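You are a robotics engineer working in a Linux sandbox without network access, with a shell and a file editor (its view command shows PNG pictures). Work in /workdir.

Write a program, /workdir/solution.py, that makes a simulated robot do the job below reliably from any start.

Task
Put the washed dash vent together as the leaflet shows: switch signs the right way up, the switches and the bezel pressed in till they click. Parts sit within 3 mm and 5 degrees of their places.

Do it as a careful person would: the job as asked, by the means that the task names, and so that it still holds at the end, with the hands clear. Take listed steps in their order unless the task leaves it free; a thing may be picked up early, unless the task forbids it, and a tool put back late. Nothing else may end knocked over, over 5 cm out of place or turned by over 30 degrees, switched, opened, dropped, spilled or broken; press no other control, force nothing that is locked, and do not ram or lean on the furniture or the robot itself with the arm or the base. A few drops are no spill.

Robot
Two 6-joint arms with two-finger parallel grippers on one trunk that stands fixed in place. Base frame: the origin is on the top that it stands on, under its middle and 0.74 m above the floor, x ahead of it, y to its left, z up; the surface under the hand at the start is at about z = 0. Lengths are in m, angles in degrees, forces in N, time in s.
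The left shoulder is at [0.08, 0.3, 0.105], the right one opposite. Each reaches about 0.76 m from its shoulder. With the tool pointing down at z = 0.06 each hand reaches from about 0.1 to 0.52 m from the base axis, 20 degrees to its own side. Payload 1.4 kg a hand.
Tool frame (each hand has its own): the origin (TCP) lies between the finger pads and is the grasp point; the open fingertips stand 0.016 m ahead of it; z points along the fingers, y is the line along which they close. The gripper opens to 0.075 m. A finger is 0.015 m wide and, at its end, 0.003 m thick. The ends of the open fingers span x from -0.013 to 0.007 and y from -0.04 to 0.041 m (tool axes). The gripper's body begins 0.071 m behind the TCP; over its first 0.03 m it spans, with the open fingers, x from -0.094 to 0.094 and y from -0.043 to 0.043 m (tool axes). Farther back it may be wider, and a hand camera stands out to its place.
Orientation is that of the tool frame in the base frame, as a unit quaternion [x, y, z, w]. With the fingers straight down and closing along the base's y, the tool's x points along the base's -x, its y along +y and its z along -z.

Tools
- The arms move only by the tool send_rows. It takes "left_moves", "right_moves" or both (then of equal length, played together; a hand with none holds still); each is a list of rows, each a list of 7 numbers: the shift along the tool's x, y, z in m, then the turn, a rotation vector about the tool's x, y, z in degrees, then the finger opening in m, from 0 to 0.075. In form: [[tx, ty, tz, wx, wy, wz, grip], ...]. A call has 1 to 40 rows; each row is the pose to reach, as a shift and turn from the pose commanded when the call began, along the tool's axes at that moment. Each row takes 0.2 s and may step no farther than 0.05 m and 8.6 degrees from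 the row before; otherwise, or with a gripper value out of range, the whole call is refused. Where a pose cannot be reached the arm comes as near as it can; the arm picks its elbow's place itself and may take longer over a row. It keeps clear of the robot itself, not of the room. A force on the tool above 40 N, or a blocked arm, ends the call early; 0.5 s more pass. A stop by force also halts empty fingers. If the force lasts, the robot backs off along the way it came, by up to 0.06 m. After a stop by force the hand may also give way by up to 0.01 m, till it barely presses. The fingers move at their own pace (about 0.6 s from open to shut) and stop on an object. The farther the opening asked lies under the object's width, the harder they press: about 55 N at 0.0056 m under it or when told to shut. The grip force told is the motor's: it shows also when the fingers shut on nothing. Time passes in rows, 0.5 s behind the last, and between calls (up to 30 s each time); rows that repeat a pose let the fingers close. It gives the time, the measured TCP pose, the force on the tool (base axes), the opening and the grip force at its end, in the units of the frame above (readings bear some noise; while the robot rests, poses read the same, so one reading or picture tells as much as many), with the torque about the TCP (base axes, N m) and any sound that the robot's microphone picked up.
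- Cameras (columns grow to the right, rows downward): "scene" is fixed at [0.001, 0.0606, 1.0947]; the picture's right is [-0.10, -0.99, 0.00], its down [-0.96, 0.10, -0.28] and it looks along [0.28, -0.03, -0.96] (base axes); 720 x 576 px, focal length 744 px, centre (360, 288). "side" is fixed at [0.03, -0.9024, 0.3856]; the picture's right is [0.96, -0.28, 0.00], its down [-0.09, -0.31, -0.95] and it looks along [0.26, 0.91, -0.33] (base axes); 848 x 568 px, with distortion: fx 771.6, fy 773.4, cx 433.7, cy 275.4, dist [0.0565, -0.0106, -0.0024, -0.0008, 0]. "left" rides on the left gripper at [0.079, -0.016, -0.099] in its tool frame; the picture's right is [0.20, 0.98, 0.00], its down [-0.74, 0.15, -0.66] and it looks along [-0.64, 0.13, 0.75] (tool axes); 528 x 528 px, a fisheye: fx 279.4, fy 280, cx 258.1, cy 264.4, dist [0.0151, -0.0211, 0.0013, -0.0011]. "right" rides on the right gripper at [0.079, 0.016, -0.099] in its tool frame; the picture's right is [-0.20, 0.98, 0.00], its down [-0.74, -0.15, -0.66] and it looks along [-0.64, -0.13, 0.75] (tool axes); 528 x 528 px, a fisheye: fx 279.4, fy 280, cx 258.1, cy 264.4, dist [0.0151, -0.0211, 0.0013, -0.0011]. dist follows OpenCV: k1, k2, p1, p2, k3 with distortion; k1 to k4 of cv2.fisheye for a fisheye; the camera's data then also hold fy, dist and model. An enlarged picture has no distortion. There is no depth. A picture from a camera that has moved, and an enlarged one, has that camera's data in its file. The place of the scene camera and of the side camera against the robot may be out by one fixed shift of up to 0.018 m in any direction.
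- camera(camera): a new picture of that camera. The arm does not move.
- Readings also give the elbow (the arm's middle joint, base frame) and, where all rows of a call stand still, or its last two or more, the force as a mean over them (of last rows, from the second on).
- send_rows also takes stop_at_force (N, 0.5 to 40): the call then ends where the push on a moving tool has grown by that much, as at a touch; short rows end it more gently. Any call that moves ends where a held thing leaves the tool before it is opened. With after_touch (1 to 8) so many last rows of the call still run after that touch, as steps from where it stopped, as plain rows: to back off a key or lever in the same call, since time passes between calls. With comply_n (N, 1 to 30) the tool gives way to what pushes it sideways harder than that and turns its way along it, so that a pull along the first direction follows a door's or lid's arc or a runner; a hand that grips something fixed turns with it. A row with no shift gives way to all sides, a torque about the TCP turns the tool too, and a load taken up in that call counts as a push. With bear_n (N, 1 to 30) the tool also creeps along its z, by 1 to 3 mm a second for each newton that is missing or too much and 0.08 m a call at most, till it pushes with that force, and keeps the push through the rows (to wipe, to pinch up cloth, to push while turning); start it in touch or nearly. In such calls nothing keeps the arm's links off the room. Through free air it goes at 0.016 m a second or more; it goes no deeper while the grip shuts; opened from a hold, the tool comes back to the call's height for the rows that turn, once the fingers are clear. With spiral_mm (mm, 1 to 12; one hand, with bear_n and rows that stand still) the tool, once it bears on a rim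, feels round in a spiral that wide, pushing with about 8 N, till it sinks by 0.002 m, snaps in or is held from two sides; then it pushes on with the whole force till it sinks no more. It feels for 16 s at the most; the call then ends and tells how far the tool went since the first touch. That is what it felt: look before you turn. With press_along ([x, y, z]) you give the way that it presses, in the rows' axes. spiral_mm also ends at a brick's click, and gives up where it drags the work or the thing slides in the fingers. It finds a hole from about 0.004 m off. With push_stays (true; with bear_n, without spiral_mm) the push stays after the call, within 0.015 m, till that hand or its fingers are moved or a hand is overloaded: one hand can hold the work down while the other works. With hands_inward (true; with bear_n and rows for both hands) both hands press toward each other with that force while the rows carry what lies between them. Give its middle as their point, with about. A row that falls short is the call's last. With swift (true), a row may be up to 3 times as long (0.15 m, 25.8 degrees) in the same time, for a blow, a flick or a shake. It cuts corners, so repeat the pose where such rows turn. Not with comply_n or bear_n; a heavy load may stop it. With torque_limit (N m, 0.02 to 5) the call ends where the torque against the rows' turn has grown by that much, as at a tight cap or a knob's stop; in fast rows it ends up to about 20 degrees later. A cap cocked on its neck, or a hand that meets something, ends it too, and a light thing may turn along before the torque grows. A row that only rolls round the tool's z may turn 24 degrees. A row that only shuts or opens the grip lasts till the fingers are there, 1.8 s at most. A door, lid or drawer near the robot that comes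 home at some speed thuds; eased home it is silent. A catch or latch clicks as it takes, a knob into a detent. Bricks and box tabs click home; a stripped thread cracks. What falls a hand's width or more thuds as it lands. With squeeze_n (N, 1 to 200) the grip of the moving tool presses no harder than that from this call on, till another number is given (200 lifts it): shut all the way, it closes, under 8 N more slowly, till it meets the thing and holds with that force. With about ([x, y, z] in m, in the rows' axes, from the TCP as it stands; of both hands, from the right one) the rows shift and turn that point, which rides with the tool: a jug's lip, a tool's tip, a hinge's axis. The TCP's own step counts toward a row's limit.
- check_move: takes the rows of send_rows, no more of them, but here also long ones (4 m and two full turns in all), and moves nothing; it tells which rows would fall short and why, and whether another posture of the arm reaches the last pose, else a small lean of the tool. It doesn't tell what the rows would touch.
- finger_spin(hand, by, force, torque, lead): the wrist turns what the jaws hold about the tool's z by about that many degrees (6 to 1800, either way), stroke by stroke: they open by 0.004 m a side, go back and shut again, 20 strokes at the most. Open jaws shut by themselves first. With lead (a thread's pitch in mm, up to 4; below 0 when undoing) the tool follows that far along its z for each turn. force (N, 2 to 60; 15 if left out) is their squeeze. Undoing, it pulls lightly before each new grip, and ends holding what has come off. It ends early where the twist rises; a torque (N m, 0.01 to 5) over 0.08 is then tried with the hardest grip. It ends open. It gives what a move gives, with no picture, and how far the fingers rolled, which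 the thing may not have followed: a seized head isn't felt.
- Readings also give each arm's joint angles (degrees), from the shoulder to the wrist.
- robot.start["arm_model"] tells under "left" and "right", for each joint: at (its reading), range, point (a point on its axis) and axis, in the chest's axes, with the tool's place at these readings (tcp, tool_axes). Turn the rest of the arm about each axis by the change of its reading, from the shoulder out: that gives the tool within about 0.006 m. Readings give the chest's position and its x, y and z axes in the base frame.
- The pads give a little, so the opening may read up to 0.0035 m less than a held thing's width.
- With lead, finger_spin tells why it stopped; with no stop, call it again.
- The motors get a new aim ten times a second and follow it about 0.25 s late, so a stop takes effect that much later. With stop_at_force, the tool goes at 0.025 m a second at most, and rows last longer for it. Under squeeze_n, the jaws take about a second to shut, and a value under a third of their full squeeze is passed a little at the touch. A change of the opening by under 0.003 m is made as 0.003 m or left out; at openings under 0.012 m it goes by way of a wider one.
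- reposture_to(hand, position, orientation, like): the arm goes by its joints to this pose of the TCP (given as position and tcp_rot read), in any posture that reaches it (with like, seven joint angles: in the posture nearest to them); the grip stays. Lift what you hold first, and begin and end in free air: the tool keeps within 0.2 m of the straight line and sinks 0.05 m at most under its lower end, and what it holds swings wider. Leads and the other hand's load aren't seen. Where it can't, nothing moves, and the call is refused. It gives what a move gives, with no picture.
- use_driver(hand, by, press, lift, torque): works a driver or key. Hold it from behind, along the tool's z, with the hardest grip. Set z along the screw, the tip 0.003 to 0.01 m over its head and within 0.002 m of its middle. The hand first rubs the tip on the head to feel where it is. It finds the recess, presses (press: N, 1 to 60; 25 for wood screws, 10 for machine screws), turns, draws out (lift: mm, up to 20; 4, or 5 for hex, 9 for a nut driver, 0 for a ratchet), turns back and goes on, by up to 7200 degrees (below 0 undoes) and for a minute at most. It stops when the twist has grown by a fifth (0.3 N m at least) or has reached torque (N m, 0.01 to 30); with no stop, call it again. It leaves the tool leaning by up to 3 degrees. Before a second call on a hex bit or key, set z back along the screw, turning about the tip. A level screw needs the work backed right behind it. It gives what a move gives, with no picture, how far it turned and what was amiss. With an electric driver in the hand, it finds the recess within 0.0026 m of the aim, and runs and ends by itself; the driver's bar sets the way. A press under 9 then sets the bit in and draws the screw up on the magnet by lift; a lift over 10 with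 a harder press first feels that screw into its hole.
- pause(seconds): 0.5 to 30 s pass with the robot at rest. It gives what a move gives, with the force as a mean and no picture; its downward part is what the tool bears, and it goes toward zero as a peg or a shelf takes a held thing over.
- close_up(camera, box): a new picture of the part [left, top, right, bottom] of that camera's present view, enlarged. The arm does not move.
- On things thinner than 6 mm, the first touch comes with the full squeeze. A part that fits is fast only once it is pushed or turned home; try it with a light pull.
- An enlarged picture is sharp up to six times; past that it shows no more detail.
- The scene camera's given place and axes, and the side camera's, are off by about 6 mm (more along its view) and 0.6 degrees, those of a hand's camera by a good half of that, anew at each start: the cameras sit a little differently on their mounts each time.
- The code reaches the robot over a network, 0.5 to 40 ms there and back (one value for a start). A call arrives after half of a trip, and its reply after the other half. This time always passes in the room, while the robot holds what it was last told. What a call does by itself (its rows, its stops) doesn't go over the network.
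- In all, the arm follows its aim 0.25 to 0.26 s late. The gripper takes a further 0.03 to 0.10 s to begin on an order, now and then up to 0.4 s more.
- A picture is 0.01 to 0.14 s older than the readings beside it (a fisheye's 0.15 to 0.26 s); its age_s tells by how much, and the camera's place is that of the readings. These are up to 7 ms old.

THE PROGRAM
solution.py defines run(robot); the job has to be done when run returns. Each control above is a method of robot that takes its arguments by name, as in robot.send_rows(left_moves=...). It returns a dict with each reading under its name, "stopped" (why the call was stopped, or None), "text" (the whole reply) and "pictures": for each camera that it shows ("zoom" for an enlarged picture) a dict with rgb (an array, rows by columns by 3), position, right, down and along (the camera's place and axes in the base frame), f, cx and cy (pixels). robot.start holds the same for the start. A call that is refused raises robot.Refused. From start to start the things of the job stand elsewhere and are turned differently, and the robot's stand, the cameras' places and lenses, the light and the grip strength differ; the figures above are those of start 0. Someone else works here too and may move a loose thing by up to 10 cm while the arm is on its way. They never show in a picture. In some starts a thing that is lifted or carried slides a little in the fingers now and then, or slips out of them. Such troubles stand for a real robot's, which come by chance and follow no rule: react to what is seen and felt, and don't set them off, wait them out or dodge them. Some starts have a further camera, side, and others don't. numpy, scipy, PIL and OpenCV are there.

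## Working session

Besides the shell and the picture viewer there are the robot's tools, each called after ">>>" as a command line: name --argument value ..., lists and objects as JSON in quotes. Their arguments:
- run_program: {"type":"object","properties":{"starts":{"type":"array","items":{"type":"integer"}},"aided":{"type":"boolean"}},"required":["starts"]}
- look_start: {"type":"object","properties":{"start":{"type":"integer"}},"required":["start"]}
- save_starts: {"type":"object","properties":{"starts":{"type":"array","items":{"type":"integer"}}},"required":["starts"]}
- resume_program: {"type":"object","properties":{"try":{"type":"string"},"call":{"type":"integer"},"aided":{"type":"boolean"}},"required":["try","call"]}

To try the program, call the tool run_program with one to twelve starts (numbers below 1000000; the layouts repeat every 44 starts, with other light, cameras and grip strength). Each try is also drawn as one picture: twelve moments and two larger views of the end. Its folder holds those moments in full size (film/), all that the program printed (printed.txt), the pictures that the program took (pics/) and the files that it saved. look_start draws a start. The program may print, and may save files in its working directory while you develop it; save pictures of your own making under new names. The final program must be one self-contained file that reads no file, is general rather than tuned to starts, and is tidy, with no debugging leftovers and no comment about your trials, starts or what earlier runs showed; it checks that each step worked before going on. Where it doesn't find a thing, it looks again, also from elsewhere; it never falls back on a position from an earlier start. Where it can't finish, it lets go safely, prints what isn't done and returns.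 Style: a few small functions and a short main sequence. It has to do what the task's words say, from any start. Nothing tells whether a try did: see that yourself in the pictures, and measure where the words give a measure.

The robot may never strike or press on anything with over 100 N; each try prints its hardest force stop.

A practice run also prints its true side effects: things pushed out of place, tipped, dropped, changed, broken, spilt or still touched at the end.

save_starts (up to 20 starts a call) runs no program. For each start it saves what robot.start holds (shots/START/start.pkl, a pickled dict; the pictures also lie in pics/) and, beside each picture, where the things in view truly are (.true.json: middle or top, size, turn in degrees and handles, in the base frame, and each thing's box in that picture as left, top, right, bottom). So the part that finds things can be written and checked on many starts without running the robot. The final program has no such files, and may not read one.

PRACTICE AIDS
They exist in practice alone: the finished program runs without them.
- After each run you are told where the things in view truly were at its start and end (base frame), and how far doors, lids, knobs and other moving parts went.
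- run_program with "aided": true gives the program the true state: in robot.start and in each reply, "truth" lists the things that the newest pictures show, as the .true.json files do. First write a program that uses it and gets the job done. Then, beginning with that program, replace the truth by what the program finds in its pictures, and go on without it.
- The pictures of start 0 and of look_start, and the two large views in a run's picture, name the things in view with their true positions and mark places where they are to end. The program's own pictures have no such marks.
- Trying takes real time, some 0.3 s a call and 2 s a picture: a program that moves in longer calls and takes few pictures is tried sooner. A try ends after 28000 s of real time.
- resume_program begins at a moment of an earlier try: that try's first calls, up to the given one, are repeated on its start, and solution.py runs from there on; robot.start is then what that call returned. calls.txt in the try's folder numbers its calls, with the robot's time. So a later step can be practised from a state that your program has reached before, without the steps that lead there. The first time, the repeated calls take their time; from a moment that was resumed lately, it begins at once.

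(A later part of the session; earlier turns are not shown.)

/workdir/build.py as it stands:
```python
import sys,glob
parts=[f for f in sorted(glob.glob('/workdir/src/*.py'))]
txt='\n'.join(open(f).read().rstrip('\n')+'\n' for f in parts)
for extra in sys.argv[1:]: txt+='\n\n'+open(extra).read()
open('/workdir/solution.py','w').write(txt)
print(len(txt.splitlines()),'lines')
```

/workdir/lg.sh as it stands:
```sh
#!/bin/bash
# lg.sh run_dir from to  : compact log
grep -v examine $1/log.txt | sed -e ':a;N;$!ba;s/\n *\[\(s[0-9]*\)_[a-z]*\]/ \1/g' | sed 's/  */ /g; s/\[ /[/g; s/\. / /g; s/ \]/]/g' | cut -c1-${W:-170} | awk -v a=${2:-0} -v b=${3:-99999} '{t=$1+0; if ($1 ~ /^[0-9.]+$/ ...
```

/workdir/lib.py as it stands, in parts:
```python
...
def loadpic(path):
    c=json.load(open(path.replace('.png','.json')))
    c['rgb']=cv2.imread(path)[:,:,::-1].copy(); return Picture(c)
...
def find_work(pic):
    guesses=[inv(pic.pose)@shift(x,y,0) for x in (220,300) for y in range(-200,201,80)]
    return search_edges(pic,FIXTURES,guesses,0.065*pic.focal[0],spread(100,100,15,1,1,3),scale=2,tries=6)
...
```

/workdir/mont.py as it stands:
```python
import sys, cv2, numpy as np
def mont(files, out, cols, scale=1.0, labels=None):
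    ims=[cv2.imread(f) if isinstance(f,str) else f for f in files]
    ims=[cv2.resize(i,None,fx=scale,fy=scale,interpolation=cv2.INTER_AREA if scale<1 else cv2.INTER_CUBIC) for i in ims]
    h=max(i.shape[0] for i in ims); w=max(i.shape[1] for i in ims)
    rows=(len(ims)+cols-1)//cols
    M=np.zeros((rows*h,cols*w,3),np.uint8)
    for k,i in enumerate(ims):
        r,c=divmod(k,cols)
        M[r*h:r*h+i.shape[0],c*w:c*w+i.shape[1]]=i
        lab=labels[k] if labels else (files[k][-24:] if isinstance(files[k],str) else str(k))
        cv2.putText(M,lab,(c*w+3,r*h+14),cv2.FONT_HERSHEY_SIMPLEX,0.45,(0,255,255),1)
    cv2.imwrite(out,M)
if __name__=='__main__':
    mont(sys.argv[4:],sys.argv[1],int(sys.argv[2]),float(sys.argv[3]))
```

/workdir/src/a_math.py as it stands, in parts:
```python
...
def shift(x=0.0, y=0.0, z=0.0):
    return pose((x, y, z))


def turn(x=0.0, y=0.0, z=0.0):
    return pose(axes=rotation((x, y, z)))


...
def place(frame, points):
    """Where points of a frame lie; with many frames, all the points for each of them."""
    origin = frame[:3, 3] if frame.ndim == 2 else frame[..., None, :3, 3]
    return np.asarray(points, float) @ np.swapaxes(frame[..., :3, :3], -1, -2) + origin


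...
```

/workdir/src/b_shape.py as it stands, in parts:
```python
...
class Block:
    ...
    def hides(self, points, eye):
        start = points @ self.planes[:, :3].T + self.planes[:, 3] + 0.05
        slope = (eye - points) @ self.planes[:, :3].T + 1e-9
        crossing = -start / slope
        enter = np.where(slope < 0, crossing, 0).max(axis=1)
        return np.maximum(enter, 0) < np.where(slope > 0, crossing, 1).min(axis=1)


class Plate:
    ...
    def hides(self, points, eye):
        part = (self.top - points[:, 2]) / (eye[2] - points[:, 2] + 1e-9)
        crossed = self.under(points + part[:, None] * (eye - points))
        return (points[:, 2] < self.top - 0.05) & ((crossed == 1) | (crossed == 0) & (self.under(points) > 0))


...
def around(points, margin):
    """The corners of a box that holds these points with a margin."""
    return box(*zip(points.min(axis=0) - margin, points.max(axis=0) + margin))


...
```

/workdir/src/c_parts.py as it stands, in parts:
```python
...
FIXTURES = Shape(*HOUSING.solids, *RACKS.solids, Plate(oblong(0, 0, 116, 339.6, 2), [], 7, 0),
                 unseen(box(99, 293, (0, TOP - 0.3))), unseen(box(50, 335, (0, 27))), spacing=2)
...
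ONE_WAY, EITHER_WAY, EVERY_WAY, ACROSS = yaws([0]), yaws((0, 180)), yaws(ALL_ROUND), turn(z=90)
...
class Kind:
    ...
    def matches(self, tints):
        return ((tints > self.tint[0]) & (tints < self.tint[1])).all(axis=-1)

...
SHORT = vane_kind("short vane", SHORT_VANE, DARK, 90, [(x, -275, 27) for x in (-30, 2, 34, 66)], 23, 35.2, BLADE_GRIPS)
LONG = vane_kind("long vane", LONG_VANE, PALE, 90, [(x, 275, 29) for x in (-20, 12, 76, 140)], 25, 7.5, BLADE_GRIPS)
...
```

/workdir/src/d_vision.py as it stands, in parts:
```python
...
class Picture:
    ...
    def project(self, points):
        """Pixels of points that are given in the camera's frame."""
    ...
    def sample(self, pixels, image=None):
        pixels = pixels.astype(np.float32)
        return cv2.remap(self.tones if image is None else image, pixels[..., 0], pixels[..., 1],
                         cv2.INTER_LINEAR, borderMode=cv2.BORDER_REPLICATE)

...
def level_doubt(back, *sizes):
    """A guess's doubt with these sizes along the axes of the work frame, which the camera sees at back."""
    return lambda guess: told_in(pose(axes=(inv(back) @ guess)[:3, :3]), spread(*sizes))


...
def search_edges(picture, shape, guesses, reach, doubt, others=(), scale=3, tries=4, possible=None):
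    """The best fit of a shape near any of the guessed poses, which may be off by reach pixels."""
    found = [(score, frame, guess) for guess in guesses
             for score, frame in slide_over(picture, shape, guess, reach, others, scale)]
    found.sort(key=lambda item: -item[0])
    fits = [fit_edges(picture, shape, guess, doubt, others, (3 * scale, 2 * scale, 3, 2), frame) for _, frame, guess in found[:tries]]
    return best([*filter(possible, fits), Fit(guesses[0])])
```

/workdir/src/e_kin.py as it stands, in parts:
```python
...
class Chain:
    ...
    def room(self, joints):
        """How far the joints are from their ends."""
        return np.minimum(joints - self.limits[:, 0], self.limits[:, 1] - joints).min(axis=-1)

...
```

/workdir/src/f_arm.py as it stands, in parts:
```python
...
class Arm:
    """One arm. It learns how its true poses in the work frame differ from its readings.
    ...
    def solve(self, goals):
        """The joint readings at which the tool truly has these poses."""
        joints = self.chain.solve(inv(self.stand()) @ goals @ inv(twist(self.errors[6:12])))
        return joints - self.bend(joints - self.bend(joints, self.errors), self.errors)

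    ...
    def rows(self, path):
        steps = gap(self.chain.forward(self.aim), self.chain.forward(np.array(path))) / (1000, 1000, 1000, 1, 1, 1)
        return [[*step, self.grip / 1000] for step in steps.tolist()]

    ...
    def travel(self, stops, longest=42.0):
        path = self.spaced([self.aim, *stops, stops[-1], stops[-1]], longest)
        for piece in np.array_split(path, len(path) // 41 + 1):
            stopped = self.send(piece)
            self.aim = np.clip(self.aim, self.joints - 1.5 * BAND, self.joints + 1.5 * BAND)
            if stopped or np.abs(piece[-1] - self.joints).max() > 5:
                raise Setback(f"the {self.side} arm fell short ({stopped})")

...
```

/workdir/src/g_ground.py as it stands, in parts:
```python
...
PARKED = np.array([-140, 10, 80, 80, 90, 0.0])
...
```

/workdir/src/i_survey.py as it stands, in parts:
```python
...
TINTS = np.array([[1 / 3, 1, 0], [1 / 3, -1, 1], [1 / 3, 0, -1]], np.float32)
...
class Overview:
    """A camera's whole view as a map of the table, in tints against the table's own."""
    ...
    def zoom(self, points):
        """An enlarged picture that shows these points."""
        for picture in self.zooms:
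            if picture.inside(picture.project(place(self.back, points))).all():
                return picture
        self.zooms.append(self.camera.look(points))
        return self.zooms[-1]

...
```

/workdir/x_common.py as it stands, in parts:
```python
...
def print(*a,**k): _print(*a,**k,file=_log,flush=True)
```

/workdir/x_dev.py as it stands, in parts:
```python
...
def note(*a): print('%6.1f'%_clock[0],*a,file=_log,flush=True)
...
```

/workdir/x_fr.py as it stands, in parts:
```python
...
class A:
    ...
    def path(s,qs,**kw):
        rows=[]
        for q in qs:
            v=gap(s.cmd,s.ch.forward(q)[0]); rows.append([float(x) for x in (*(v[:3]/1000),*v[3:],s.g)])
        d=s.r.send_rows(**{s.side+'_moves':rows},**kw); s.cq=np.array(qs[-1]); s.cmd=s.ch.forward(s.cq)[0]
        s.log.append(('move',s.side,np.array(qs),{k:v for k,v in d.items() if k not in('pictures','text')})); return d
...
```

View /workdir/v/a.png

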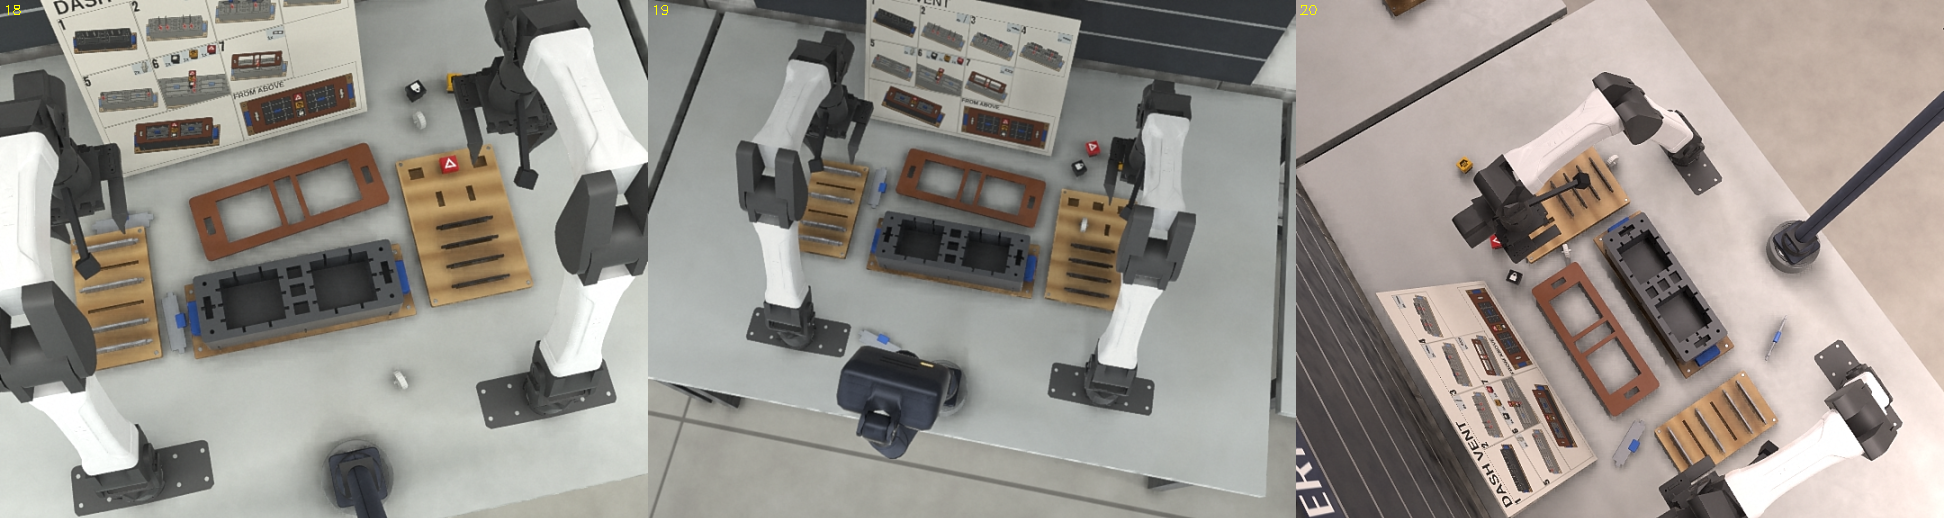

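```bash
cd /workdir && grep -E "examine (bez|short)|survey" runs/034_start20/log.txt | cut -c1-420; ls runs/034_start20/pics | head -30; W=200 ./lg.sh runs/034_start19 355 545 | cut -c1-180 | head -70
```

```text
  33.9    examine bezel [164.2   4.4  17. ] support 0.94 0.90 tint 0.93 count 0.54
  33.9    examine short vane [ -30.2 -275.2   27.2] support 0.90 0.83 tint 0.17 count 0.21
  33.9    examine short vane [   1.8 -275.2   27.1] support 0.91 0.86 tint 0.17 count 0.21
  33.9    examine short vane [  33.9 -275.2   27.1] support 0.91 0.86 tint 0.29 count 0.21
  33.9    examine short vane [  65.9 -275.1   27.1] support 0.91 0.86 tint 0.50 count 0.21
  33.9    examine short vane [ 250.3 -217.3    2.1] support 0.38 0.36 tint 0.17 count 0.30
  33.9    examine short vane [128.7  73.1  23. ] support 0.83 0.59 tint 0.92 count 0.25
  33.9    examine short vane [ 164.  -147.5    2. ] support 0.98 0.00 tint 0.00 count 0.04
  33.9    examine short vane [134.4 -66.6   2. ] support 0.75 0.70 tint 0.50 count 0.13
  33.9    examine short vane [175.1 123.3   1.8] support 0.78 0.72 tint 0.00 count 0.04
  33.9    examine short vane [222.5  22.9  23. ] support 0.62 0.43 tint 0.88 count 0.22
  33.9    examine short vane [223.2 102.9  23. ] support 0.82 0.38 tint 0.83 count 0.25
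  33.9    examine short vane [168.  271.3  35. ] support 0.80 0.30 tint 0.92 count 0.25
  33.9    examine short vane [-346.5   69.6   23. ] support 0.47 0.23 tint 1.00 count 0.29
  33.9    examine short vane [225.6 -68.6  23. ] support 0.85 0.37 tint 0.83 count 0.22
  33.9 survey [('beze', 164, 4, 17, 0.92), ('slid', -134, 201, 25, 0.68), ('slid', 212, 221, 5, 0.67), ('haza', 226, -269, 28, 0.9), ('demi', 198, -451, 28, 0.86), ('shor', 66, -275, 27, 1.78), ('shor', 34, -275, 27, 1.04), ('shor', 129, 73, 23, 0.71), ('shor', 134, -67, 2, 0.64), ('lock', 235, -184, 28, 0.76), ('long', 76, 275, 29, 1.6), ('long', 140, 275, 29, 1.49), ('long', 12, 275, 29, 1.36), ('long', -20, 275, 2
000_left.json
000_left.png
000_right.json
000_right.png
000_scene.json
000_scene.png
000_side.json
000_side.png
004_zoom.json
004_zoom.png
005_left.json
005_left.png
008_left.json
008_left.png
013_zoom.json
013_zoom.png
014_right.json
014_right.png
016_right.json
016_right.png
019_scene.json
019_scene.png
020_zoom.json
020_zoom.png
021_zoom.json
021_zoom.png
022_zoom.json
022_zoom.png
023_zoom.json
023_zoom.png
 361.0 locate left 0.90 0.86 500 [0.4 -0.7 0 0.1 0.1 0.2]
 361.0 register 0.95 500 [-0 -0.2 0.1 -0 -0 0]
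 361.0 inspect slider vane seat 0.91 0.83 299 [-0.2 -0.2 -0.1 -1.1 0.2 -0] TRUE [0 67 63.] err [0 0 0.2] tilt 0/0 yaw 90 s055
 361.0 done slider vane [0 67.] real 376
 361.0 state 229
 366.0 locate left 0.86 0.83 500 [0.3 -0.7 0.3 0.2 0.1 -0.2]
 366.0 sight any 0.74 0.61 first 0.73 0.61
 366.0 sight slider vane 0.73 0.61 340 [0.5 -0.3 0.2 2.2 1.5 0.6] TRUE [-202 104 4.] err [-0.5 0.3 -0.2] tilt 83/82 yaw 74 s056
 366.0 plan slider vane cost 24.0 first 18.7
 366.0 pick slider vane left [-193.6 101.8 5.1] width 25.0 tool z [-2.1 -2.8 -9.4] (0, -20)
 369.9 locate wider 0.71 0.76
 369.9 locate left 0.71 0.60 500 [0.3 0.2 -0.1 -0.1 0.1 -0]
 369.9 sight any 0.58 0.55 first 0.57 0.54
 369.9 sight slider vane 0.57 0.54 333 [0.1 0.6 0.5 1 -0.1 0.5] TRUE [-202 104 4.] err [-0.3 1 0.5] tilt 83/83 yaw 74 s057
 373.1 reach [-16.4 1.1 -43.4 -0.3 -0.9 0.5] lag [3.3 0.2 15.8 -23.8 2.5 3.5] short [2.3 1.2 14.8 -22.8 1.5 2.5]
 374.4 reach [-14.4 -0.2 -43.6 0.4 0.2 0.3] lag [4.2 0.8 17.5 -26.7 2.9 4.9] short [2 -0.2 15.3 -24.5 0.7 2.7]
 375.9 reach [-14.6 -0.2 -44.8 -0.1 -0.3 0.6] lag [4.4 0.5 17.3 -26.8 2.8 5.2] short [2.2 1.1 15.1 -24.6 0.8 3]
 375.9 sight slider vane 0.53 0.50 331 [0.1 -0 1 0.6 0 0.1] TRUE [-202 104 4.] err [-0.2 0.9 1.6] tilt 83/83 yaw 74 s058
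 378.9 reach [-18.9 -0.4 -57.4 0.2 -0.2 0.5] lag [4.1 2.5 20.5 -34 2.4 4.8] short [3.1 1.5 19.5 -33 1.4 3.8]
 381.8 reach [-17.9 -3.5 -60.8 0.7 0.7 0.2] lag [3.2 3.5 22.9 -38.4 2.3 4.3] short [1 1.3 20.7 -36.2 0.1 2.1]
 384.9 reach [-18.7 -3.4 -60.8 1.3 0.3 0.1] lag [5.7 2.9 23.2 -38.7 3.1 6.1] short [3.5 0.7 21 -36.5 2.8 3.9]
 384.9 SETBACK Setback("the left hand doesn't get to the slider vane") [('persist', 1847), ('install', 1817), ('advance', 1790), ('pick', 1598)]
 388.8 plan slider vane cost 24.4 first 19.0
 388.8 pick slider vane left [-193.4 102.4 6.5] width 25.0 tool z [-2.9 -4 -8.7] (0, -20)
 391.0 SETBACK Setback('the left arm fell short (None)') [('pick', 1589), ('visit', 1304), ('go', 1293), ('travel', 839)]
 392.5 plan slider vane cost 28.3 first 22.9
 392.5 pick slider vane left [-193.4 102.4 6.5] width 25.0 tool z [-2.9 -4 -8.7] (0, -20)
 395.1 locate left 0.73 0.63 500 [-0.1 -0.1 0.1 0.1 0 0.1]
 395.1 sight any 0.59 0.57 first 0.58 0.57
 395.1 sight slider vane 0.58 0.57 332 [0 1.1 0.3 -0 -0 0.3] TRUE [-202 104 4.] err [-0.2 2.1 1.8] tilt 83/83 yaw 74 s059
 397.4 reach [-29.4 -0.7 -51.5 -0 0.5 -0.2] lag [-1.8 -3.1 21.3 -28.7 -2.5 -2.1] short [-1.2 -2.1 20.3 -27.7 -1.5 -1.1]
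 399.3 reach [-30.6 -1.9 -52.1 -0.5 -0.2 0.3] lag [-3.4 -2.5 22.2 -29.8 -2.8 -3.7] short [-1.6 -0.3 20 -27.6 -0.6 -1.6]
 401.4 reach [-28.7 -1.6 -51.5 -0.3 0.1 0.2] lag [-2.6 -2.2 22 -30 -2.7 -2.5] short [-0.4 -0.7 19.8 -27.8 -0.8 -0.3]
 401.4 sight slider vane 0.55 0.53 330 [0.6 0.7 -0.1 -0.2 -0.1 0.4] TRUE [-202 104 4.] err [0.4 2.8 1.7] tilt 83/83 yaw 74 s060
 404.7 reach [-37 -2.5 -63.3 -0.2 -0 -0] lag [-2.2 0.1 25.4 -36 -0.7 -3] short [-2.6 -0.3 24.4 -35 -1.1 -2.7]
 408.2 reach [-34 -1 -62.2 -0.7 -0.1 0.3] lag [-1.6 -0.2 25.6 -36.8 -1.7 -1.9] short [0.5 0.5 23.4 -34.6 -0.7 0.3]
 411.3 reach [-38.1 -3.2 -66.9 -0.1 -0.2 -0.1] lag [-0.7 0.6 27.8 -39.7 -1.5 -0.9] short [-1.3 -0.4 25.6 -37.5 0.2 -1.4]
 411.3 SETBACK Setback("the left hand doesn't get to the slider vane") [('persist', 1847), ('install', 1817), ('advance', 1790), ('pick', 1598)]
 415.4 plan slider vane cost 28.3 first 21.4
 415.4 pick slider vane right [-192.8 104.2 6.7] width 25.0 tool z [-0.1 1.9 -9.8] (0, 20)
 418.0 SETBACK Setback('the left arm fell short (None)') [('visit', 1302), ('park', 1297), ('go', 1293), ('travel', 839)]
 419.7 plan slider vane cost 28.3 first 21.4
 419.7 pick slider vane right [-192.8 104.2 6.7] width 25.0 tool z [-0.1 1.9 -9.8] (0, 20)
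 438.5 locate right 0.77 0.72 500 [0.4 0.2 0.4 -0 0.1 -0]
 438.5 sight any 0.67 0.65 first 0.67 0.65
 438.5 sight slider vane 0.67 0.65 327 [-1 -2.2 -1.6 -1 -0.2 -0.4] TRUE [-202 104 4.] err [-0.6 0.6 -0.1] tilt 83/82 yaw 74 s061
 441.1 reach [-2.9 -4.1 -18.6 0.4 0.3 0.3] lag [1.6 -1.3 7.8 -11.4 -1.6 1.1] short [0.6 -0.3 6.8 -10.4 -0.7 0.1]
 442.2 reach [-1.7 -2.4 -18.1 0.3 0.3 -0] lag [1.5 -0.9 7.8 -11.6 -2.1 0.6] short [0.1 0.3 5.6 -9.4 -0.6 0.4]
 443.1 reach [-0.8 -3.5 -21.7 0.4 0.5 0.1] lag [0.9 1 8.5 -13.4 -2.2 1] short [0.7 0.3 6.3 -11.2 -0.7 0.4]
 443.1 sight slider vane 0.64 0.62 327 [1 0.8 0.8 0 -0.3 0.4] TRUE [-202 104 4.] err [0.4 1.4 0.7] tilt 83/82 yaw 74 s062
 445.2 reach [-3.8 -5 -31 0.9 0.6 0] lag [1.1 1.1 10.6 -17.3 -2.9 1.4] short [0.7 0.3 9.6 -16.3 -2.1 0.4]
 446.9 reach [-3.1 -3.6 -31.8 0.6 0.8 -0.2] lag [1.3 1.1 12 -19.3 -3.5 1.7] short [0.3 0.3 9.8 -17.1 -1.3 0.7]
 448.8 reach [-2.5 -5.4 -29.9 0.7 0.8 0.3] lag [1.5 1.1 11.2 -18.3 -3.7 1.8] short [0.9 0.3 9 -16.1 -1.5 0.1]
 448.8 SETBACK Setback("the right hand doesn't get to the slider vane") [('persist', 1847), ('install', 1817), ('advance', 1790), ('pick', 1598)]
 452.6 plan slider vane cost 29.5 first 17.1
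 452.6 pick slider vane left [-192.8 102.8 5.9] width 25.0 tool z [-0.1 1.9 -9.8] (0, 20)
 455.8 SETBACK Setback('the right arm fell short (None)') [('visit', 1302), ('park', 1297), ('go', 1293), ('travel', 839)]
 457.2 plan slider vane cost 29.5 first 17.1
 457.2 pick slider vane left [-192.8 102.8 5.9] width 25.0 tool z [-0.1 1.9 -9.8] (0, 20)
 466.9 SETBACK Setback('the right arm fell short (None)') [('visit', 1302), ('park', 1297), ('go', 1293), ('travel', 839)]
 468.3 plan slider vane cost 29.5 first 17.1
 468.3 pick slider vane left [-192.8 102.8 5.9] width 25.0 tool z [-0.1 1.9 -9.8] (0, 20)
 477.8 locate left 0.87 0.86 500 [-0.1 1 -0.1 -0.2 -0 0]
 477.8 sight any 0.73 0.61 first 0.66 0.57
 477.8 sight slider vane 0.66 0.57 230 [-1.2 -0.8 -0.9 -0.4 0.3 -1.1] TRUE [-202 104 4.] err [-0.8 0.6 -0.3] tilt 83/82 yaw 74 s063
 477.8 SETBACK Setback('the left hand has no room at the slider vane') [('install', 1817), ('advance', 1790), ('pick', 1591), ('stance', 1542)]
 480.3 plan slider vane cost 31.8 first 25.2
 480.3 pick slider vane left [-194 102 4.9] width 25.0 tool z [-2 -2.8 -9.4] (0, -20)
 484.7 locate left 0.79 0.77 500 [0.5 0.2 0.1 -0 0.1 -0.1]
 484.7 sight any 0.58 0.52 first 0.57 0.54
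```

```bash
cd /workdir && sed -n 40,100p lib.py; grep -h "examine short vane" runs/03[24]_start*/log.txt | awk '$0 ~ /-27[45]\./' | sed 's/  */ /g' | awk '{print $(NF-5),$(NF-4),$(NF-2)}' | paste - - - - | head -20; echo; grep -h "examine long vane" runs/03[24]_start*/log.txt | awk '$0 ~ / 27[45]\./' | sed 's/  */ /g' | awk '{print $(NF-5),$(NF-4),$(NF-2)}' | paste - - - - | head -20
```

```text
            Jg=np.array(Jg).T
            A=Jp.T@(Jp*w[:,None])+np.diag(1/np.square(spread)); B=Jp.T@(Jg*w[:,None])
            H+=Jg.T@(Jg*w[:,None])-B.T@np.linalg.solve(A,B); b+=Jg.T@(w*e)-B.T@np.linalg.solve(A,Jp.T@(w*e))
        d=np.linalg.solve(H,b)
        for k,x in zip(free,d): par[k]+=x
    if verbose:
        print('support',np.round(sup,2)); print(', '.join('%s=%.2f(%.2f)'%(k,par[k],s) for k,s in zip(free,np.sqrt(np.diag(inv(H))))))
    return par
def plot(series, w=420, h=260, title=''):
    """series: list of (x,y) arrays"""
    im=np.full((h,w,3),255,np.uint8); X=np.concatenate([np.ravel(s[0]) for s in series]); Y=np.concatenate([np.ravel(s[1]) for s in series])
    x0,x1,y0,y1=X.min(),X.max()+1e-9,Y.min(),Y.max()+1e-9; cols=[(200,0,0),(0,0,220),(0,150,0),(150,0,150),(0,150,200),(100,100,100)]
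    f=lambda x,y:(int(35+(x-x0)/(x1-x0)*(w-45)),int(h-20-(y-y0)/(y1-y0)*(h-40)))
    for t in np.linspace(0,1,5):
        cv2.line(im,f(x0,y0+t*(y1-y0)),f(x1,y0+t*(y1-y0)),(220,220,220)); cv2.putText(im,'%.2f'%(y0+t*(y1-y0)),(0,f(x0,y0+t*(y1-y0))[1]),0,0.33,(0,0,0))
        cv2.line(im,f(x0+t*(x1-x0),y0),f(x0+t*(x1-x0),y1),(220,220,220)); cv2.putText(im,'%.2f'%(x0+t*(x1-x0)),(f(x0+t*(x1-x0),y0)[0]-20,h-5),0,0.33,(0,0,0))
    for k,(x,y) in enumerate(series):
        p=[f(a,b) for a,b in zip(x,y)]; cv2.polylines(im,[np.array(p)],False,cols[k%6],1,cv2.LINE_AA)
        for u in p: cv2.circle(im,u,2,cols[k%6],-1)
    cv2.putText(im,title,(60,12),0,0.4,(0,0,0)); return im
def truth(n):
    T={}
    for f in sorted(glob.glob(f'/workdir/shots/{n}/pics/*.true.json')):
        for t in json.load(open(f))['things']: T[(t['name'],tuple(t.get('centre',())))]=t
    return list(T.values())
def workframe(n):
    T=truth(n); sv=[t['centre'] for t in T if t['name']=='short vane']; lv=[t['centre'] for t in T if t['name']=='long vane']
    if sv: c=np.array(sv[0])*1000; y=c[1]+275; xs=[c[0]-d for d in (-30,2,34,66)]
    else: c=np.array(lv[0])*1000; y=c[1]-275; xs=[c[0]-d for d in (-20,12,76,140)]
    x=[x for x in xs if abs((x-20+25)%50-25)<1.5 and 200<x<330][0]
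    return shift(x,y,0)
def rect(pic,F,a,b,res=0.2,gain=1.5,grid=10):
    """picture on the plane z=0 of frame F (in camera frame); a,b ranges along x,y"""
    A,B=np.meshgrid(np.arange(*a,res),np.arange(*b,res)); u=pic.project(place(F,np.dstack([A,B,0*A]))).astype(np.float32)
    im=np.clip(cv2.remap(pic.rgb[:,:,::-1].copy(),u[...,0],u[...,1],cv2.INTER_CUBIC)*gain,0,255).astype(np.uint8); o=im.copy()
    for t in range(-400,400,grid):
        k=int(round((t-a[0])/res))
        if 0<=k<im.shape[1]: o[:,k]=(0,0,255) if t==0 else (255,150,0); cv2.putText(im,str(t),(k-12,28),0,.35,(0,160,0))
        k=int(round((t-b[0])/res))
        if 0<=k<im.shape[0]: o[k]=(0,0,255) if t==0 else (255,150,0); cv2.putText(im,str(t),(0,k),0,.35,(0,160,0))
    return cv2.addWeighted(im,0.7,o,0.3,0)
def find_work(pic):
    guesses=[inv(pic.pose)@shift(x,y,0) for x in (220,300) for y in range(-200,201,80)]
    return search_edges(pic,FIXTURES,guesses,0.065*pic.focal[0],spread(100,100,15,1,1,3),scale=2,tries=6)
def loose(n): return [t for t in truth(n) if 'centre' in t and t['name'] not in('short vane','long vane','vent bezel')]
def note(*a): pass
NAMED={'short vane':SHORT,'long vane':LONG,'slider vane':SLIDER,'vent thumbwheel':THUMBWHEEL,'hazard switch':HAZARD_SWITCH,'demister switch':DEMISTER_SWITCH,'lock switch':LOCK_SWITCH,'vent bezel':FRONT}
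class Fake:
    def __init__(s,n): s.start=pickle.load(open(f'/workdir/shots/{n}/start.pkl','rb'))

def heading(frame): return np.degrees(np.arctan2(frame[1, 0], frame[0, 0]))
0.90 0.85 0.17	0.91 0.88 0.46	0.91 0.88 0.71	0.91 0.87 0.67
0.86 0.72 0.42	0.89 0.80 0.42	0.88 0.78 0.42	0.88 0.77 0.42
0.91 0.85 1.00	0.86 0.84 0.88	0.68 0.66 0.96	0.87 0.83 0.96
0.84 0.81 0.58	0.86 0.76 0.46	0.82 0.71 0.50	0.69 0.64 0.42
0.64 0.55 0.75	0.68 0.59 0.71	0.68 0.56 0.46	0.71 0.62 0.50
0.77 0.64 0.33	0.83 0.81 0.75	0.81 0.80 1.00	0.79 0.75 0.50
0.69 0.66 0.75	0.88 0.78 0.96	0.94 0.90 0.58	0.80 0.77 0.50
0.90 0.81 0.67	0.90 0.80 0.79	0.86 0.78 0.88	0.92 0.77 0.96
0.82 0.81 0.67	0.77 0.70 0.83	0.61 0.57 0.96	0.82 0.76 0.83
0.84 0.82 0.67	0.83 0.81 0.50	0.85 0.82 0.42	0.79 0.77 0.50
0.85 0.80 0.62	0.89 0.81 0.75	0.79 0.76 1.00	0.76 0.75 0.92
0.84 0.83 0.67	0.79 0.78 0.67	0.82 0.79 0.58	0.82 0.69 0.54
0.66 0.64 0.50	0.70 0.66 0.50	0.79 0.70 0.50	0.80 0.63 0.42
0.89 0.83 0.62	0.88 0.80 0.46	0.89 0.80 0.54	0.84 0.72 0.50
0.90 0.83 0.17	0.91 0.86 0.17	0.91 0.86 0.29	0.91 0.86 0.50
0.80 0.78 0.50	0.88 0.80 0.42	0.88 0.78 0.42	0.88 0.86 0.42

0.78 0.54 0.42	0.68 0.56 0.29	0.92 0.69 1.00	0.93 0.80 1.00
0.82 0.61 0.50	0.83 0.63 0.38	0.82 0.64 0.46	0.89 0.82 0.50
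0.63 0.62 0.88	0.91 0.76 1.00	0.87 0.73 0.96	0.83 0.39 0.25
0.86 0.76 0.88	0.91 0.75 1.00	0.87 0.72 0.96	0.90 0.76 0.96
0.86 0.77 0.88	0.91 0.76 1.00	0.87 0.73 0.96	0.93 0.84 0.83
0.85 0.78 0.75	0.84 0.74 0.54	0.83 0.65 0.50	0.86 0.70 0.50
0.83 0.71 0.79	0.77 0.58 0.42	0.81 0.58 0.50	0.85 0.66 0.58
0.84 0.82 0.92	0.87 0.79 0.75	0.87 0.78 0.71	0.86 0.77 0.54
0.84 0.83 0.75	0.87 0.80 0.62	0.89 0.79 0.79	0.87 0.79 0.58
0.83 0.71 0.88	0.80 0.78 0.88	0.90 0.70 1.00	0.85 0.61 0.92
0.85 0.69 1.00	0.77 0.53 0.88	0.83 0.66 0.71	0.90 0.85 0.75
0.85 0.79 0.58	0.84 0.77 0.42	0.86 0.76 0.50	0.86 0.70 0.50
0.81 0.68 0.71	0.60 0.59 0.79	0.90 0.67 0.92	0.78 0.58 0.75
0.85 0.83 0.75	0.84 0.80 0.75	0.88 0.80 0.50	0.87 0.78 0.50
0.80 0.61 0.75	0.77 0.61 0.50	0.81 0.57 0.46	0.88 0.70 0.75
0.83 0.68 0.75	0.84 0.69 0.50	0.87 0.74 0.67	0.88 0.77 0.58
0.75 0.49 0.25	0.81 0.56 0.50	0.92 0.70 0.92	0.86 0.65 0.79
0.77 0.47 0.00	0.89 0.47 0.88	0.87 0.75 0.50	0.85 0.69 0.42
0.84 0.65 0.42	0.85 0.65 0.46		
```

```bash
cd /workdir && python3 -c "
from mont import mont
import glob
fs=['runs/034_start20/pics/%03d_zoom.png'%n for n in (20,21,22,23)]
mont(fs,'v/a.png',4,0.65,['20','21','22','23'])
"
```

```text
(no output)
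```

View /workdir/v/a.png

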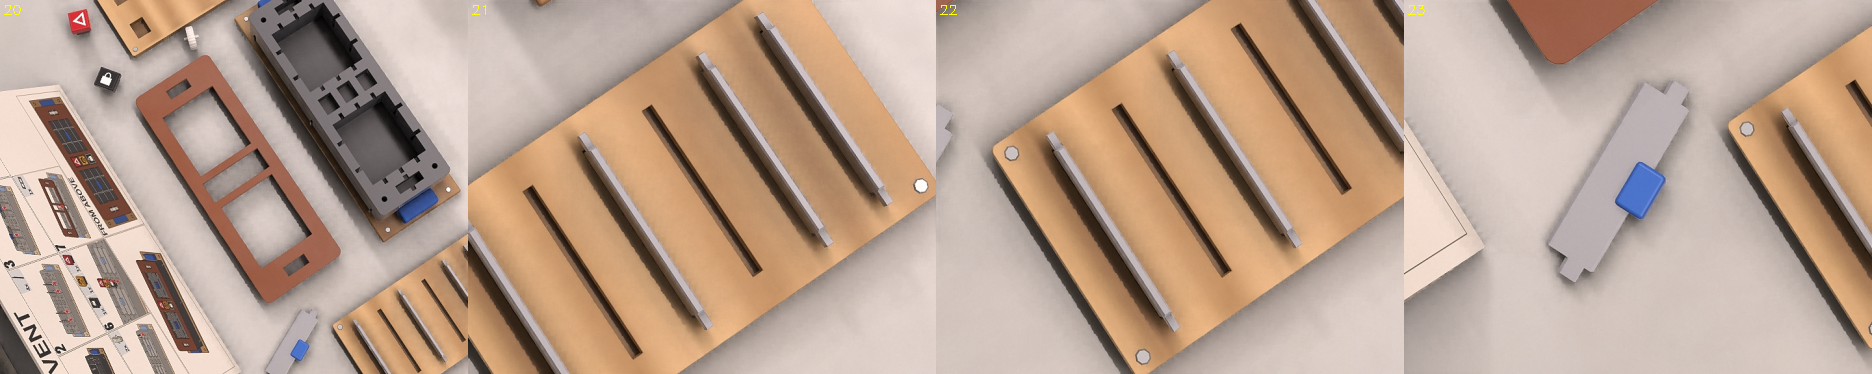

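```bash
cd /workdir && cat > t48.py <<'EOF'
from lib import *
class Cam:
    def __init__(s,pic): s.pic=pic; s.fit=find_work(pic)
    def look(s,points=None):
        if points is None: return s.pic
        raise KeyError
    def eye(s): return inv(s.fit.frame)
for d in sorted(glob.glob('runs/034*'))+sorted(glob.glob('runs/032*')):
    fs=sorted(glob.glob(d+'/pics/*.png'),key=lambda f:int(os.path.basename(f).split('_')[0])); scenes=[i for i,f in enumerate(fs) if f.endswith('scene.png')][1:]
    for nth,i in enumerate(scenes[:1]+scenes[1:][-1:]):
        cam=Cam(loadpic(fs[i])); ov=Overview(cam,[]); j=i+1
        while j<len(fs) and fs[j].endswith('zoom.png'): ov.zooms.append(loadpic(fs[j])); j+=1
        for kind in (SHORT,LONG):
            out=''
            for home in kind.homes:
                try: pic=ov.zoom(around(place(home,kind.shape.corners),(2,2,0)))
                except KeyError: continue
                doubt = level_doubt(ov.back, 1, 1, 1.2, 6, 6, 8)
                fit=search_edges(pic,kind.shape,ov.back@home@EITHER_WAY,pic.focal[0]/1000,doubt,[(FIXTURES,ov.back)],tries=6)
                c=kind.shape.solids[0].corners; pts=place(fit.frame,0.75*c+0.25*c.mean(0)); vis=~FIXTURES.hides(place(inv(ov.back),pts),cam.eye()[:3,3])
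                t=(np.log(pic.sample(pic.project(pts)[None]))@TINTS-ov.table)[0]
                out+='| %.2f t%.2f v%.2f(%d) %s'%(fit.score,kind.matches(t).mean(),kind.matches(t)[vis].mean(),vis.sum(),np.median(t[vis],axis=0).round(2))
            if out: print(d[5:],'late' if nth else 'full',kind.name[:2],out.replace('  ',' ').replace('0.','.'),flush=True)
EOF
timeout 550 python3 t48.py
```

```text
034_start10 full sh | .59 t.75 v.92(12) [-.88 .02 -.01]| .63 t.71 v.92(12) [-.91 .02 -.01]| .62 t.46 v.92(12) [-.93 .03 -.01]| .67 t.50 v1.00(12) [-.95 .02 -. ]
034_start10 full lo | .78 t.75 v1.00(12) [-.11 .  -.03]| .68 t.42 v.83(12) [-.14 .  -.03]| .70 t.50 v1.00(12) [-.14 .  -.03]| .76 t.58 v1.00(12) [-.13 .01 -.02]
034_start11 full sh | .70 t.33 v.50(12) [-1.01 .08 .06]| .82 t.75 v1.00(12) [-.92 .02 . ]| .74 t1.00 v1.00(12) [-.95 .01 -.02]| .77 t.50 v.50(12) [-1.01 .07 .06]
034_start11 full lo | .83 t.92 v1.00(12) [-.09 -.  -.04]| .83 t.75 v1.00(12) [-.12 -.  -.04]| .82 t.71 v1.00(12) [-.12 -.  -.03]| .70 t.67 v.83(12) [-.19 -.  -.03]
034_start11 late sh | .39 t.00 v.00(12) [-.84 .19 .24]
034_start11 late lo | .24 t.00 v.00(12) [-.61 .22 .32]
034_start12 full sh | .67 t.75 v1.00(12) [-.84 .01 -.02]| .83 t.96 v1.00(12) [-.93 .02 -.02]| .92 t.58 v1.00(12) [-.89 .02 -.02]| .79 t.50 v.50(12) [-.97 .06 .04]
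034_start12 full lo | .83 t.83 v1.00(12) [-.06 .  -.04]| .83 t.62 v.92(12) [-.12 .  -.03]| .84 t.79 v1.00(12) [-.09 .01 -.02]| .83 t.58 v1.00(12) [-.13 .01 -.02]
034_start12 late lo | .52 t.00 v.00(12) [-.81 .21 .32]| .37 t.00 v.00(12) [-.79 .19 .29]
034_start13 full sh | .85 t.67 v.83(12) [-.72 .01 -. ]| .85 t.79 v.92(12) [-.72 .02 -.01]| .82 t.88 v1.00(12) [-.75 .02 -.01]| .85 t.96 v.92(12) [-.81 .01 -. ]
034_start13 full lo | .77 t.88 v.83(12) [-.05 -.  -.04]| .79 t.88 v.75(12) [-.26 .01 -.02]| .80 t1.00 v1.00(12) [-.08 -.01 -.03]| .73 t.92 v1.00(12) [-.08 -.  -.04]
034_start13 late sh | .42 t.00 v.00(12) [-.96 .16 .17]
034_start14 full sh | .82 t.67 v.83(12) [-.85 .02 -.01]| .73 t.83 v.83(12) [-.85 .02 -.01]| .59 t.96 v.92(12) [-.91 .01 -. ]| .79 t.83 v.92(12) [-.9  .02 -.02]
034_start14 full lo | .77 t1.00 v1.00(12) [-.02 -.01 -.05]| .65 t.88 v1.00(12) [-.09 -.01 -.04]| .75 t.71 v1.00(12) [-.06 -.01 -.04]| .88 t.75 v1.00(12) [-.03 -.01 -.04]
034_start15 full sh | .83 t.67 v.83(12) [-.83 .02 -.01]| .82 t.50 v.83(12) [-.87 .03 -.01]| .84 t.42 v.83(12) [-.93 .02 -.03]| .78 t.50 v1.00(12) [-.92 .02 -.02]
034_start15 full lo | .82 t.58 v1.00(12) [-.11 -.  -.04]| .81 t.42 v.83(12) [-.18 .  -.04]| .81 t.50 v1.00(12) [-.2  .02 -.01]| .78 t.50 v1.00(12) [-.18 .02 -.02]
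034_start16 full sh | .83 t.62 v.75(12) [-.86 .03 -.01]| .85 t.75 v1.00(12) [-.82 .01 . ]| .78 t1.00 v1.00(12) [-.85 .02 -.01]| .76 t.92 v.83(12) [-.81 .01 -.01]
034_start16 full lo | .75 t.71 v.92(12) [-.08 -.01 -.04]| .59 t.79 v.67(12) [-.08 -.  -.03]| .79 t.92 v1.00(12) [-.05 -.  -.04]| .68 t.75 v1.00(12) [-.09 .  -.04]
034_start17 full sh | .84 t.67 v.83(12) [-.78 .02 -.02]| .78 t.67 v1.00(12) [-.88 .01 -.02]| .80 t.58 v1.00(12) [-.89 .02 -.02]| .76 t.54 v.92(12) [-.87 .02 -.02]
034_start17 full lo | .84 t.75 v1.00(12) [-.03 -.  -.04]| .82 t.75 v1.00(12) [-.09 -.01 -.03]| .84 t.50 v1.00(12) [-.05 .01 -.03]| .83 t.50 v1.00(12) [-.05 .01 -.03]
034_start18 full sh | .65 t.50 v1.00(12) [-.88 .01 -.02]| .68 t.50 v1.00(12) [-.92 .01 -.03]| .74 t.50 v1.00(12) [-.94 .01 -.03]| .72 t.42 v.83(12) [-.98 .01 -.02]
034_start18 full lo | .71 t.75 v1.00(12) [-.11 -.01 -.04]| .69 t.50 v1.00(12) [-.15 -.  -.04]| .69 t.46 v.92(12) [-.15 .01 -.03]| .79 t.75 v1.00(12) [-.14 .  -.03]
034_start19 full sh | .86 t.62 v1.00(12) [-.87 .02 -.02]| .84 t.46 v.92(12) [-.91 .03 -.02]| .85 t.54 v1.00(12) [-.95 .02 -.02]| .78 t.50 v1.00(12) [-.96 .02 -.02]
034_start19 full lo | .76 t.75 v1.00(12) [-.12 .  -.03]| .77 t.50 v1.00(12) [-.16 .  -.03]| .80 t.67 v1.00(12) [-.17 .01 -.03]| .83 t.58 v1.00(12) [-.14 .01 -.03]
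034_start20 full sh | .87 t.17 v.33(12) [-.77 .02 -.01]| .88 t.17 v.33(12) [-.73 .02 -.01]| .89 t.29 v.42(12) [-.75 .02 -.01]| .89 t.50 v.83(12) [-.73 .02 -. ]
034_start20 full lo | .64 t.29 v.58(12) [-.22 .  -.04]| .69 t.50 v.83(12) [-.23 .02 -.02]| .81 t.92 v.83(12) [-.17 .02 -.01]| .76 t.79 v1.00(12) [-.07 -.01 -.03]
034_start21 full sh | .79 t.50 v1.00(12) [-.87 .01 -.02]| .84 t.42 v.83(12) [-.91 .02 -.02]| .83 t.42 v.83(12) [-.95 .02 -.03]| .87 t.42 v.83(12) [-.99 .02 -.03]
034_start21 full lo | .81 t.50 v1.00(12) [-.09 -.  -.03]| .77 t.42 v.83(12) [-.15 .  -.03]| .74 t.42 v.83(12) [-.12 .01 -.02]| .75 t.46 v.92(12) [-.14 .01 -.02]
034_start21 late sh | .29 t.00 v.00(12) [-.75 .22 .29]
032_start6 full sh | .88 t.17 v.33(12) [-.75 .03 -. ]| .90 t.46 v.67(12) [-.75 .03 -.01]| .89 t.67 v.83(12) [-.77 .02 -. ]| .89 t.67 v.83(12) [-.81 .03 -. ]
032_start6 full lo | .58 t.21 v.42(12) [-.54 .02 -.01]| .62 t.29 v.42(12) [-.59 .02 -.01]| .80 t1.00 v1.00(12) [-.12 .02 -.01]| .87 t1.00 v1.00(12) [-.14 .  -.03]
032_start6 late lo | .45 t.00 v.00(12) [-.81 .18 .21]| .42 t.00 v.00(12) [-.8  .16 .21]| .40 t.00 v.00(12) [-.86 .17 .21]| .36 t.00 v.00(12) [-.88 .19 .23]
032_start7 full sh | .79 t.42 v.83(12) [-.96 .03 -.02]| .84 t.42 v.83(12) [-.99 .04 -.01]| .83 t.42 v.83(12) [-1.03 .04 -.01]| .83 t.42 v.83(12) [-1.08 .04 -.01]
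032_start7 full lo | .72 t.50 v1.00(12) [-.15 .01 -.03]| .73 t.38 v.75(12) [-.25 .01 -.02]| .73 t.46 v.92(12) [-.24 .01 -.02]| .85 t.50 v1.00(12) [-.23 .01 -.02]
032_start8 full sh | .88 t1.00 v1.00(12) [-.64 .01 -.02]| .85 t.88 v.92(12) [-.77 .01 -.02]| .71 t.92 v.83(12) [-.87 .03 -.01]| .85 t.96 v1.00(12) [-.8  .01 -.02]
032_start8 full lo | .62 t.83 v.83(12) [-.06 -.  -.04]| .83 t1.00 v1.00(12) [-.07 -.01 -.03]| .80 t.96 v1.00(12) [-.07 -.  -.04]| .61 t.25 v.00(12) [-.96 .13 .14]
032_start8 late lo | .35 t.00 v.00(12) [-.66 .19 .26]
032_start9 full sh | .82 t.58 v1.00(12) [-.84 .01 -.02]| .81 t.46 v.92(12) [-.88 .01 -.02]| .75 t.50 v1.00(12) [-.89 .02 -.02]| .67 t.42 v.83(12) [-.91 .03 -.01]
032_start9 full lo | .81 t.75 v1.00(12) [-.09 -.01 -.04]| .79 t.54 v.92(12) [-.19 -.  -.03]| .74 t.50 v1.00(12) [-.14 .  -.03]| .78 t.50 v1.00(12) [-.15 -.  -.03]
```

```bash
cd /workdir && cat > x_pr.py <<'EOF'
def run(robot):
    arms=[Arm(robot,s) for s in ('left','right')]
    for a in arms: a.errors[:]=0
    for a in arms:
        a.travel([PARKED])
    for a in arms:
        for yaw in (74,254,-16,164):
            top=shift(110,110,200)@turn(z=yaw)@turn(y=180); j=a.solve(top)
            if a.chain.room(j)<3: note(a.side,yaw,'no'); continue
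            try: a.travel([np.r_[0,0,90,80,90,0.],j])
            except Setback as e: note(e)
            goal=shift(68,134,16)@turn(z=yaw)@turn(y=180)
            path=a.solve(np.array([shift(z=z)@goal for z in (120,80,60,40,20,0)]))
            r=robot.check_move(**{a.side+'_moves':a.rows(path)}); note(a.side,yaw,path[-1],r['text'],[k for k in r])
        a.travel([np.r_[0,0,90,80,90,0.],PARKED])
EOF
python3 build.py x_dev.py x_pr.py
```

```text
1965 lines
```

>>> run_program --starts '[19]' --aided true

```text
start 19: the program ran to its end; ended at 27 s after 4 calls; force stops 0; side effects: none; picture: runs/035_start19/film.png
truly, at the start (base frame, m): short vane middle [0.24, -0.245, 0.016], turned -90.0 degrees; short vane middle [0.272, -0.245, 0.016], turned -90.0 degrees; short vane middle [0.304, -0.245, 0.016], turned -90.0 degrees; short vane middle [0.336, -0.245, 0.016], turned -90.0 degrees; long vane middle [0.25, 0.305, 0.017], turned -90.0 degrees; long vane middle [0.282, 0.305, 0.017], turned -90.0 degrees; long vane middle [0.346, 0.305, 0.017], turned -90.0 degrees; long vane middle [0.41, 0.305, 0.017], turned -90.0 degrees; slider vane middle [0.396, 0.217, 0.004], turned 0.0 degrees; slider vane middle [0.068, 0.134, 0.004], turned 74.0 degrees; vent thumbwheel middle [0.385, -0.22, 0.019], turned -90.0 degrees; vent thumbwheel middle [0.286, -0.373, 0.015], turned -5.0 degrees; hazard switch middle [0.565, -0.216, 0.014], turned -154.0 degrees; demister switch middle [0.54, -0.275, 0.014], turned 176.0 degrees; lock switch middle [0.513, -0.193, 0.014], turned -145.0 degrees; vent bezel middle [0.428, 0.024, 0.009], turned -95.0 degrees
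truly, at the end (base frame, m): short vane middle [0.24, -0.245, 0.016], turned -90.0 degrees; short vane middle [0.272, -0.245, 0.016], turned -90.0 degrees; short vane middle [0.304, -0.245, 0.016], turned -90.0 degrees; short vane middle [0.336, -0.245, 0.016], turned -90.0 degrees; long vane middle [0.25, 0.305, 0.017], turned -90.0 degrees; long vane middle [0.282, 0.305, 0.017], turned -90.0 degrees; long vane middle [0.346, 0.305, 0.017], turned -90.0 degrees; long vane middle [0.41, 0.305, 0.017], turned -90.0 degrees; slider vane middle [0.396, 0.217, 0.004], turned 0.0 degrees; slider vane middle [0.068, 0.134, 0.004], turned 74.0 degrees; vent thumbwheel middle [0.385, -0.22, 0.019], turned -90.0 degrees; vent thumbwheel middle [0.286, -0.373, 0.015], turned -5.0 degrees; hazard switch middle [0.565, -0.216, 0.014], turned -154.0 degrees; demister switch middle [0.54, -0.275, 0.014], turned 176.0 degrees; lock switch middle [0.513, -0.193, 0.014], turned -145.0 degrees; vent bezel middle [0.428, 0.024, 0.009], turned -95.0 degrees
```

```bash
cd /workdir && cat runs/035_start19/log.txt | cut -c1-900
```

```text
   0.0 left 74 no
   0.0 left 254 no
   0.0 left -16 no
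   0.0 left 164 no
   0.0 right 74 no
   0.0 right 254 no
   0.0 right -16 no
   0.0 right 164 no
```

```bash
cd /workdir && cat > x_pr.py <<'EOF'
def run(robot):
    arms=[Arm(robot,s) for s in ('left','right')]
    for a in arms: a.errors[:]=0
    for a in arms:
        a.travel([PARKED])
    for a in arms:
        a.travel([np.r_[0,0,110,70,90,0.]])
        for yaw in (74,254,-16,164):
            goal=shift(68,134,16)@turn(z=yaw)@turn(y=180)
            path=a.solve(np.array([shift(z=z)@goal for z in (100,80,60,40,20,0)]))
            if a.chain.room(path[-1])<0: note(a.side,yaw,'no',path[-1]); continue
            path=np.vstack([np.linspace(a.aim,path[0],4)[1:-1],path])
            r=robot.check_move(**{a.side+'_moves':a.rows(path)}); note(a.side,yaw,path[2],path[-1],r['text'],[k for k in r])
        a.travel([PARKED])
EOF
python3 build.py x_dev.py x_pr.py
```

```text
1964 lines
```

>>> run_program --starts '[19]' --aided true

```text
start 19: the program ran to its end; ended at 29 s after 12 calls; force stops 0; side effects: none; picture: runs/036_start19/film.png
truly, at the start (base frame, m): short vane middle [0.24, -0.245, 0.016], turned -90.0 degrees; short vane middle [0.272, -0.245, 0.016], turned -90.0 degrees; short vane middle [0.304, -0.245, 0.016], turned -90.0 degrees; short vane middle [0.336, -0.245, 0.016], turned -90.0 degrees; long vane middle [0.25, 0.305, 0.017], turned -90.0 degrees; long vane middle [0.282, 0.305, 0.017], turned -90.0 degrees; long vane middle [0.346, 0.305, 0.017], turned -90.0 degrees; long vane middle [0.41, 0.305, 0.017], turned -90.0 degrees; slider vane middle [0.396, 0.217, 0.004], turned 0.0 degrees; slider vane middle [0.068, 0.134, 0.004], turned 74.0 degrees; vent thumbwheel middle [0.385, -0.22, 0.019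], turned -90.0 degrees; vent thumbwheel middle [0.286, -0.373, 0.015], turned -5.0 degrees; hazard switch middle [0.565, -0.216, 0.014], turned -154.0 degrees; demister switch middle [0.54, -0.275, 0.014], turned 176.0 degrees; lock switch middle [0.513, -0.193, 0.014], turned -145.0 degrees; vent bezel middle [0.428, 0.024, 0.009], turned -95.0 degrees
truly, at the end (base frame, m): short vane middle [0.24, -0.245, 0.016], turned -90.0 degrees; short vane middle [0.272, -0.245, 0.016], turned -90.0 degrees; short vane middle [0.304, -0.245, 0.016], turned -90.0 degrees; short vane middle [0.336, -0.245, 0.016], turned -90.0 degrees; long vane middle [0.25, 0.305, 0.017], turned -90.0 degrees; long vane middle [0.282, 0.305, 0.017], turned -90.0 degrees; long vane middle [0.346, 0.305, 0.017], turned -90.0 degrees; long vane middle [0.41, 0.305, 0.017], turned -90.0 degrees; slider vane middle [0.396, 0.217, 0.004], turned 0.0 degrees; slider vane middle [0.068, 0.134, 0.004], turned 74.0 degrees; vent thumbwheel middle [0.385, -0.22, 0.019], turned -90.0 degrees; vent thumbwheel middle [0.286, -0.373, 0.015], turned -5.0 degrees; hazard switch middle [0.565, -0.216, 0.014], turned -154.0 degrees; demister switch middle [0.54, -0.275, 0.014], turned 176.0 degrees; lock switch middle [0.513, -0.193, 0.014], turned -145.0 degrees; vent bezel middle [0.428, 0.024, 0.009], turned -95.0 degrees
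```

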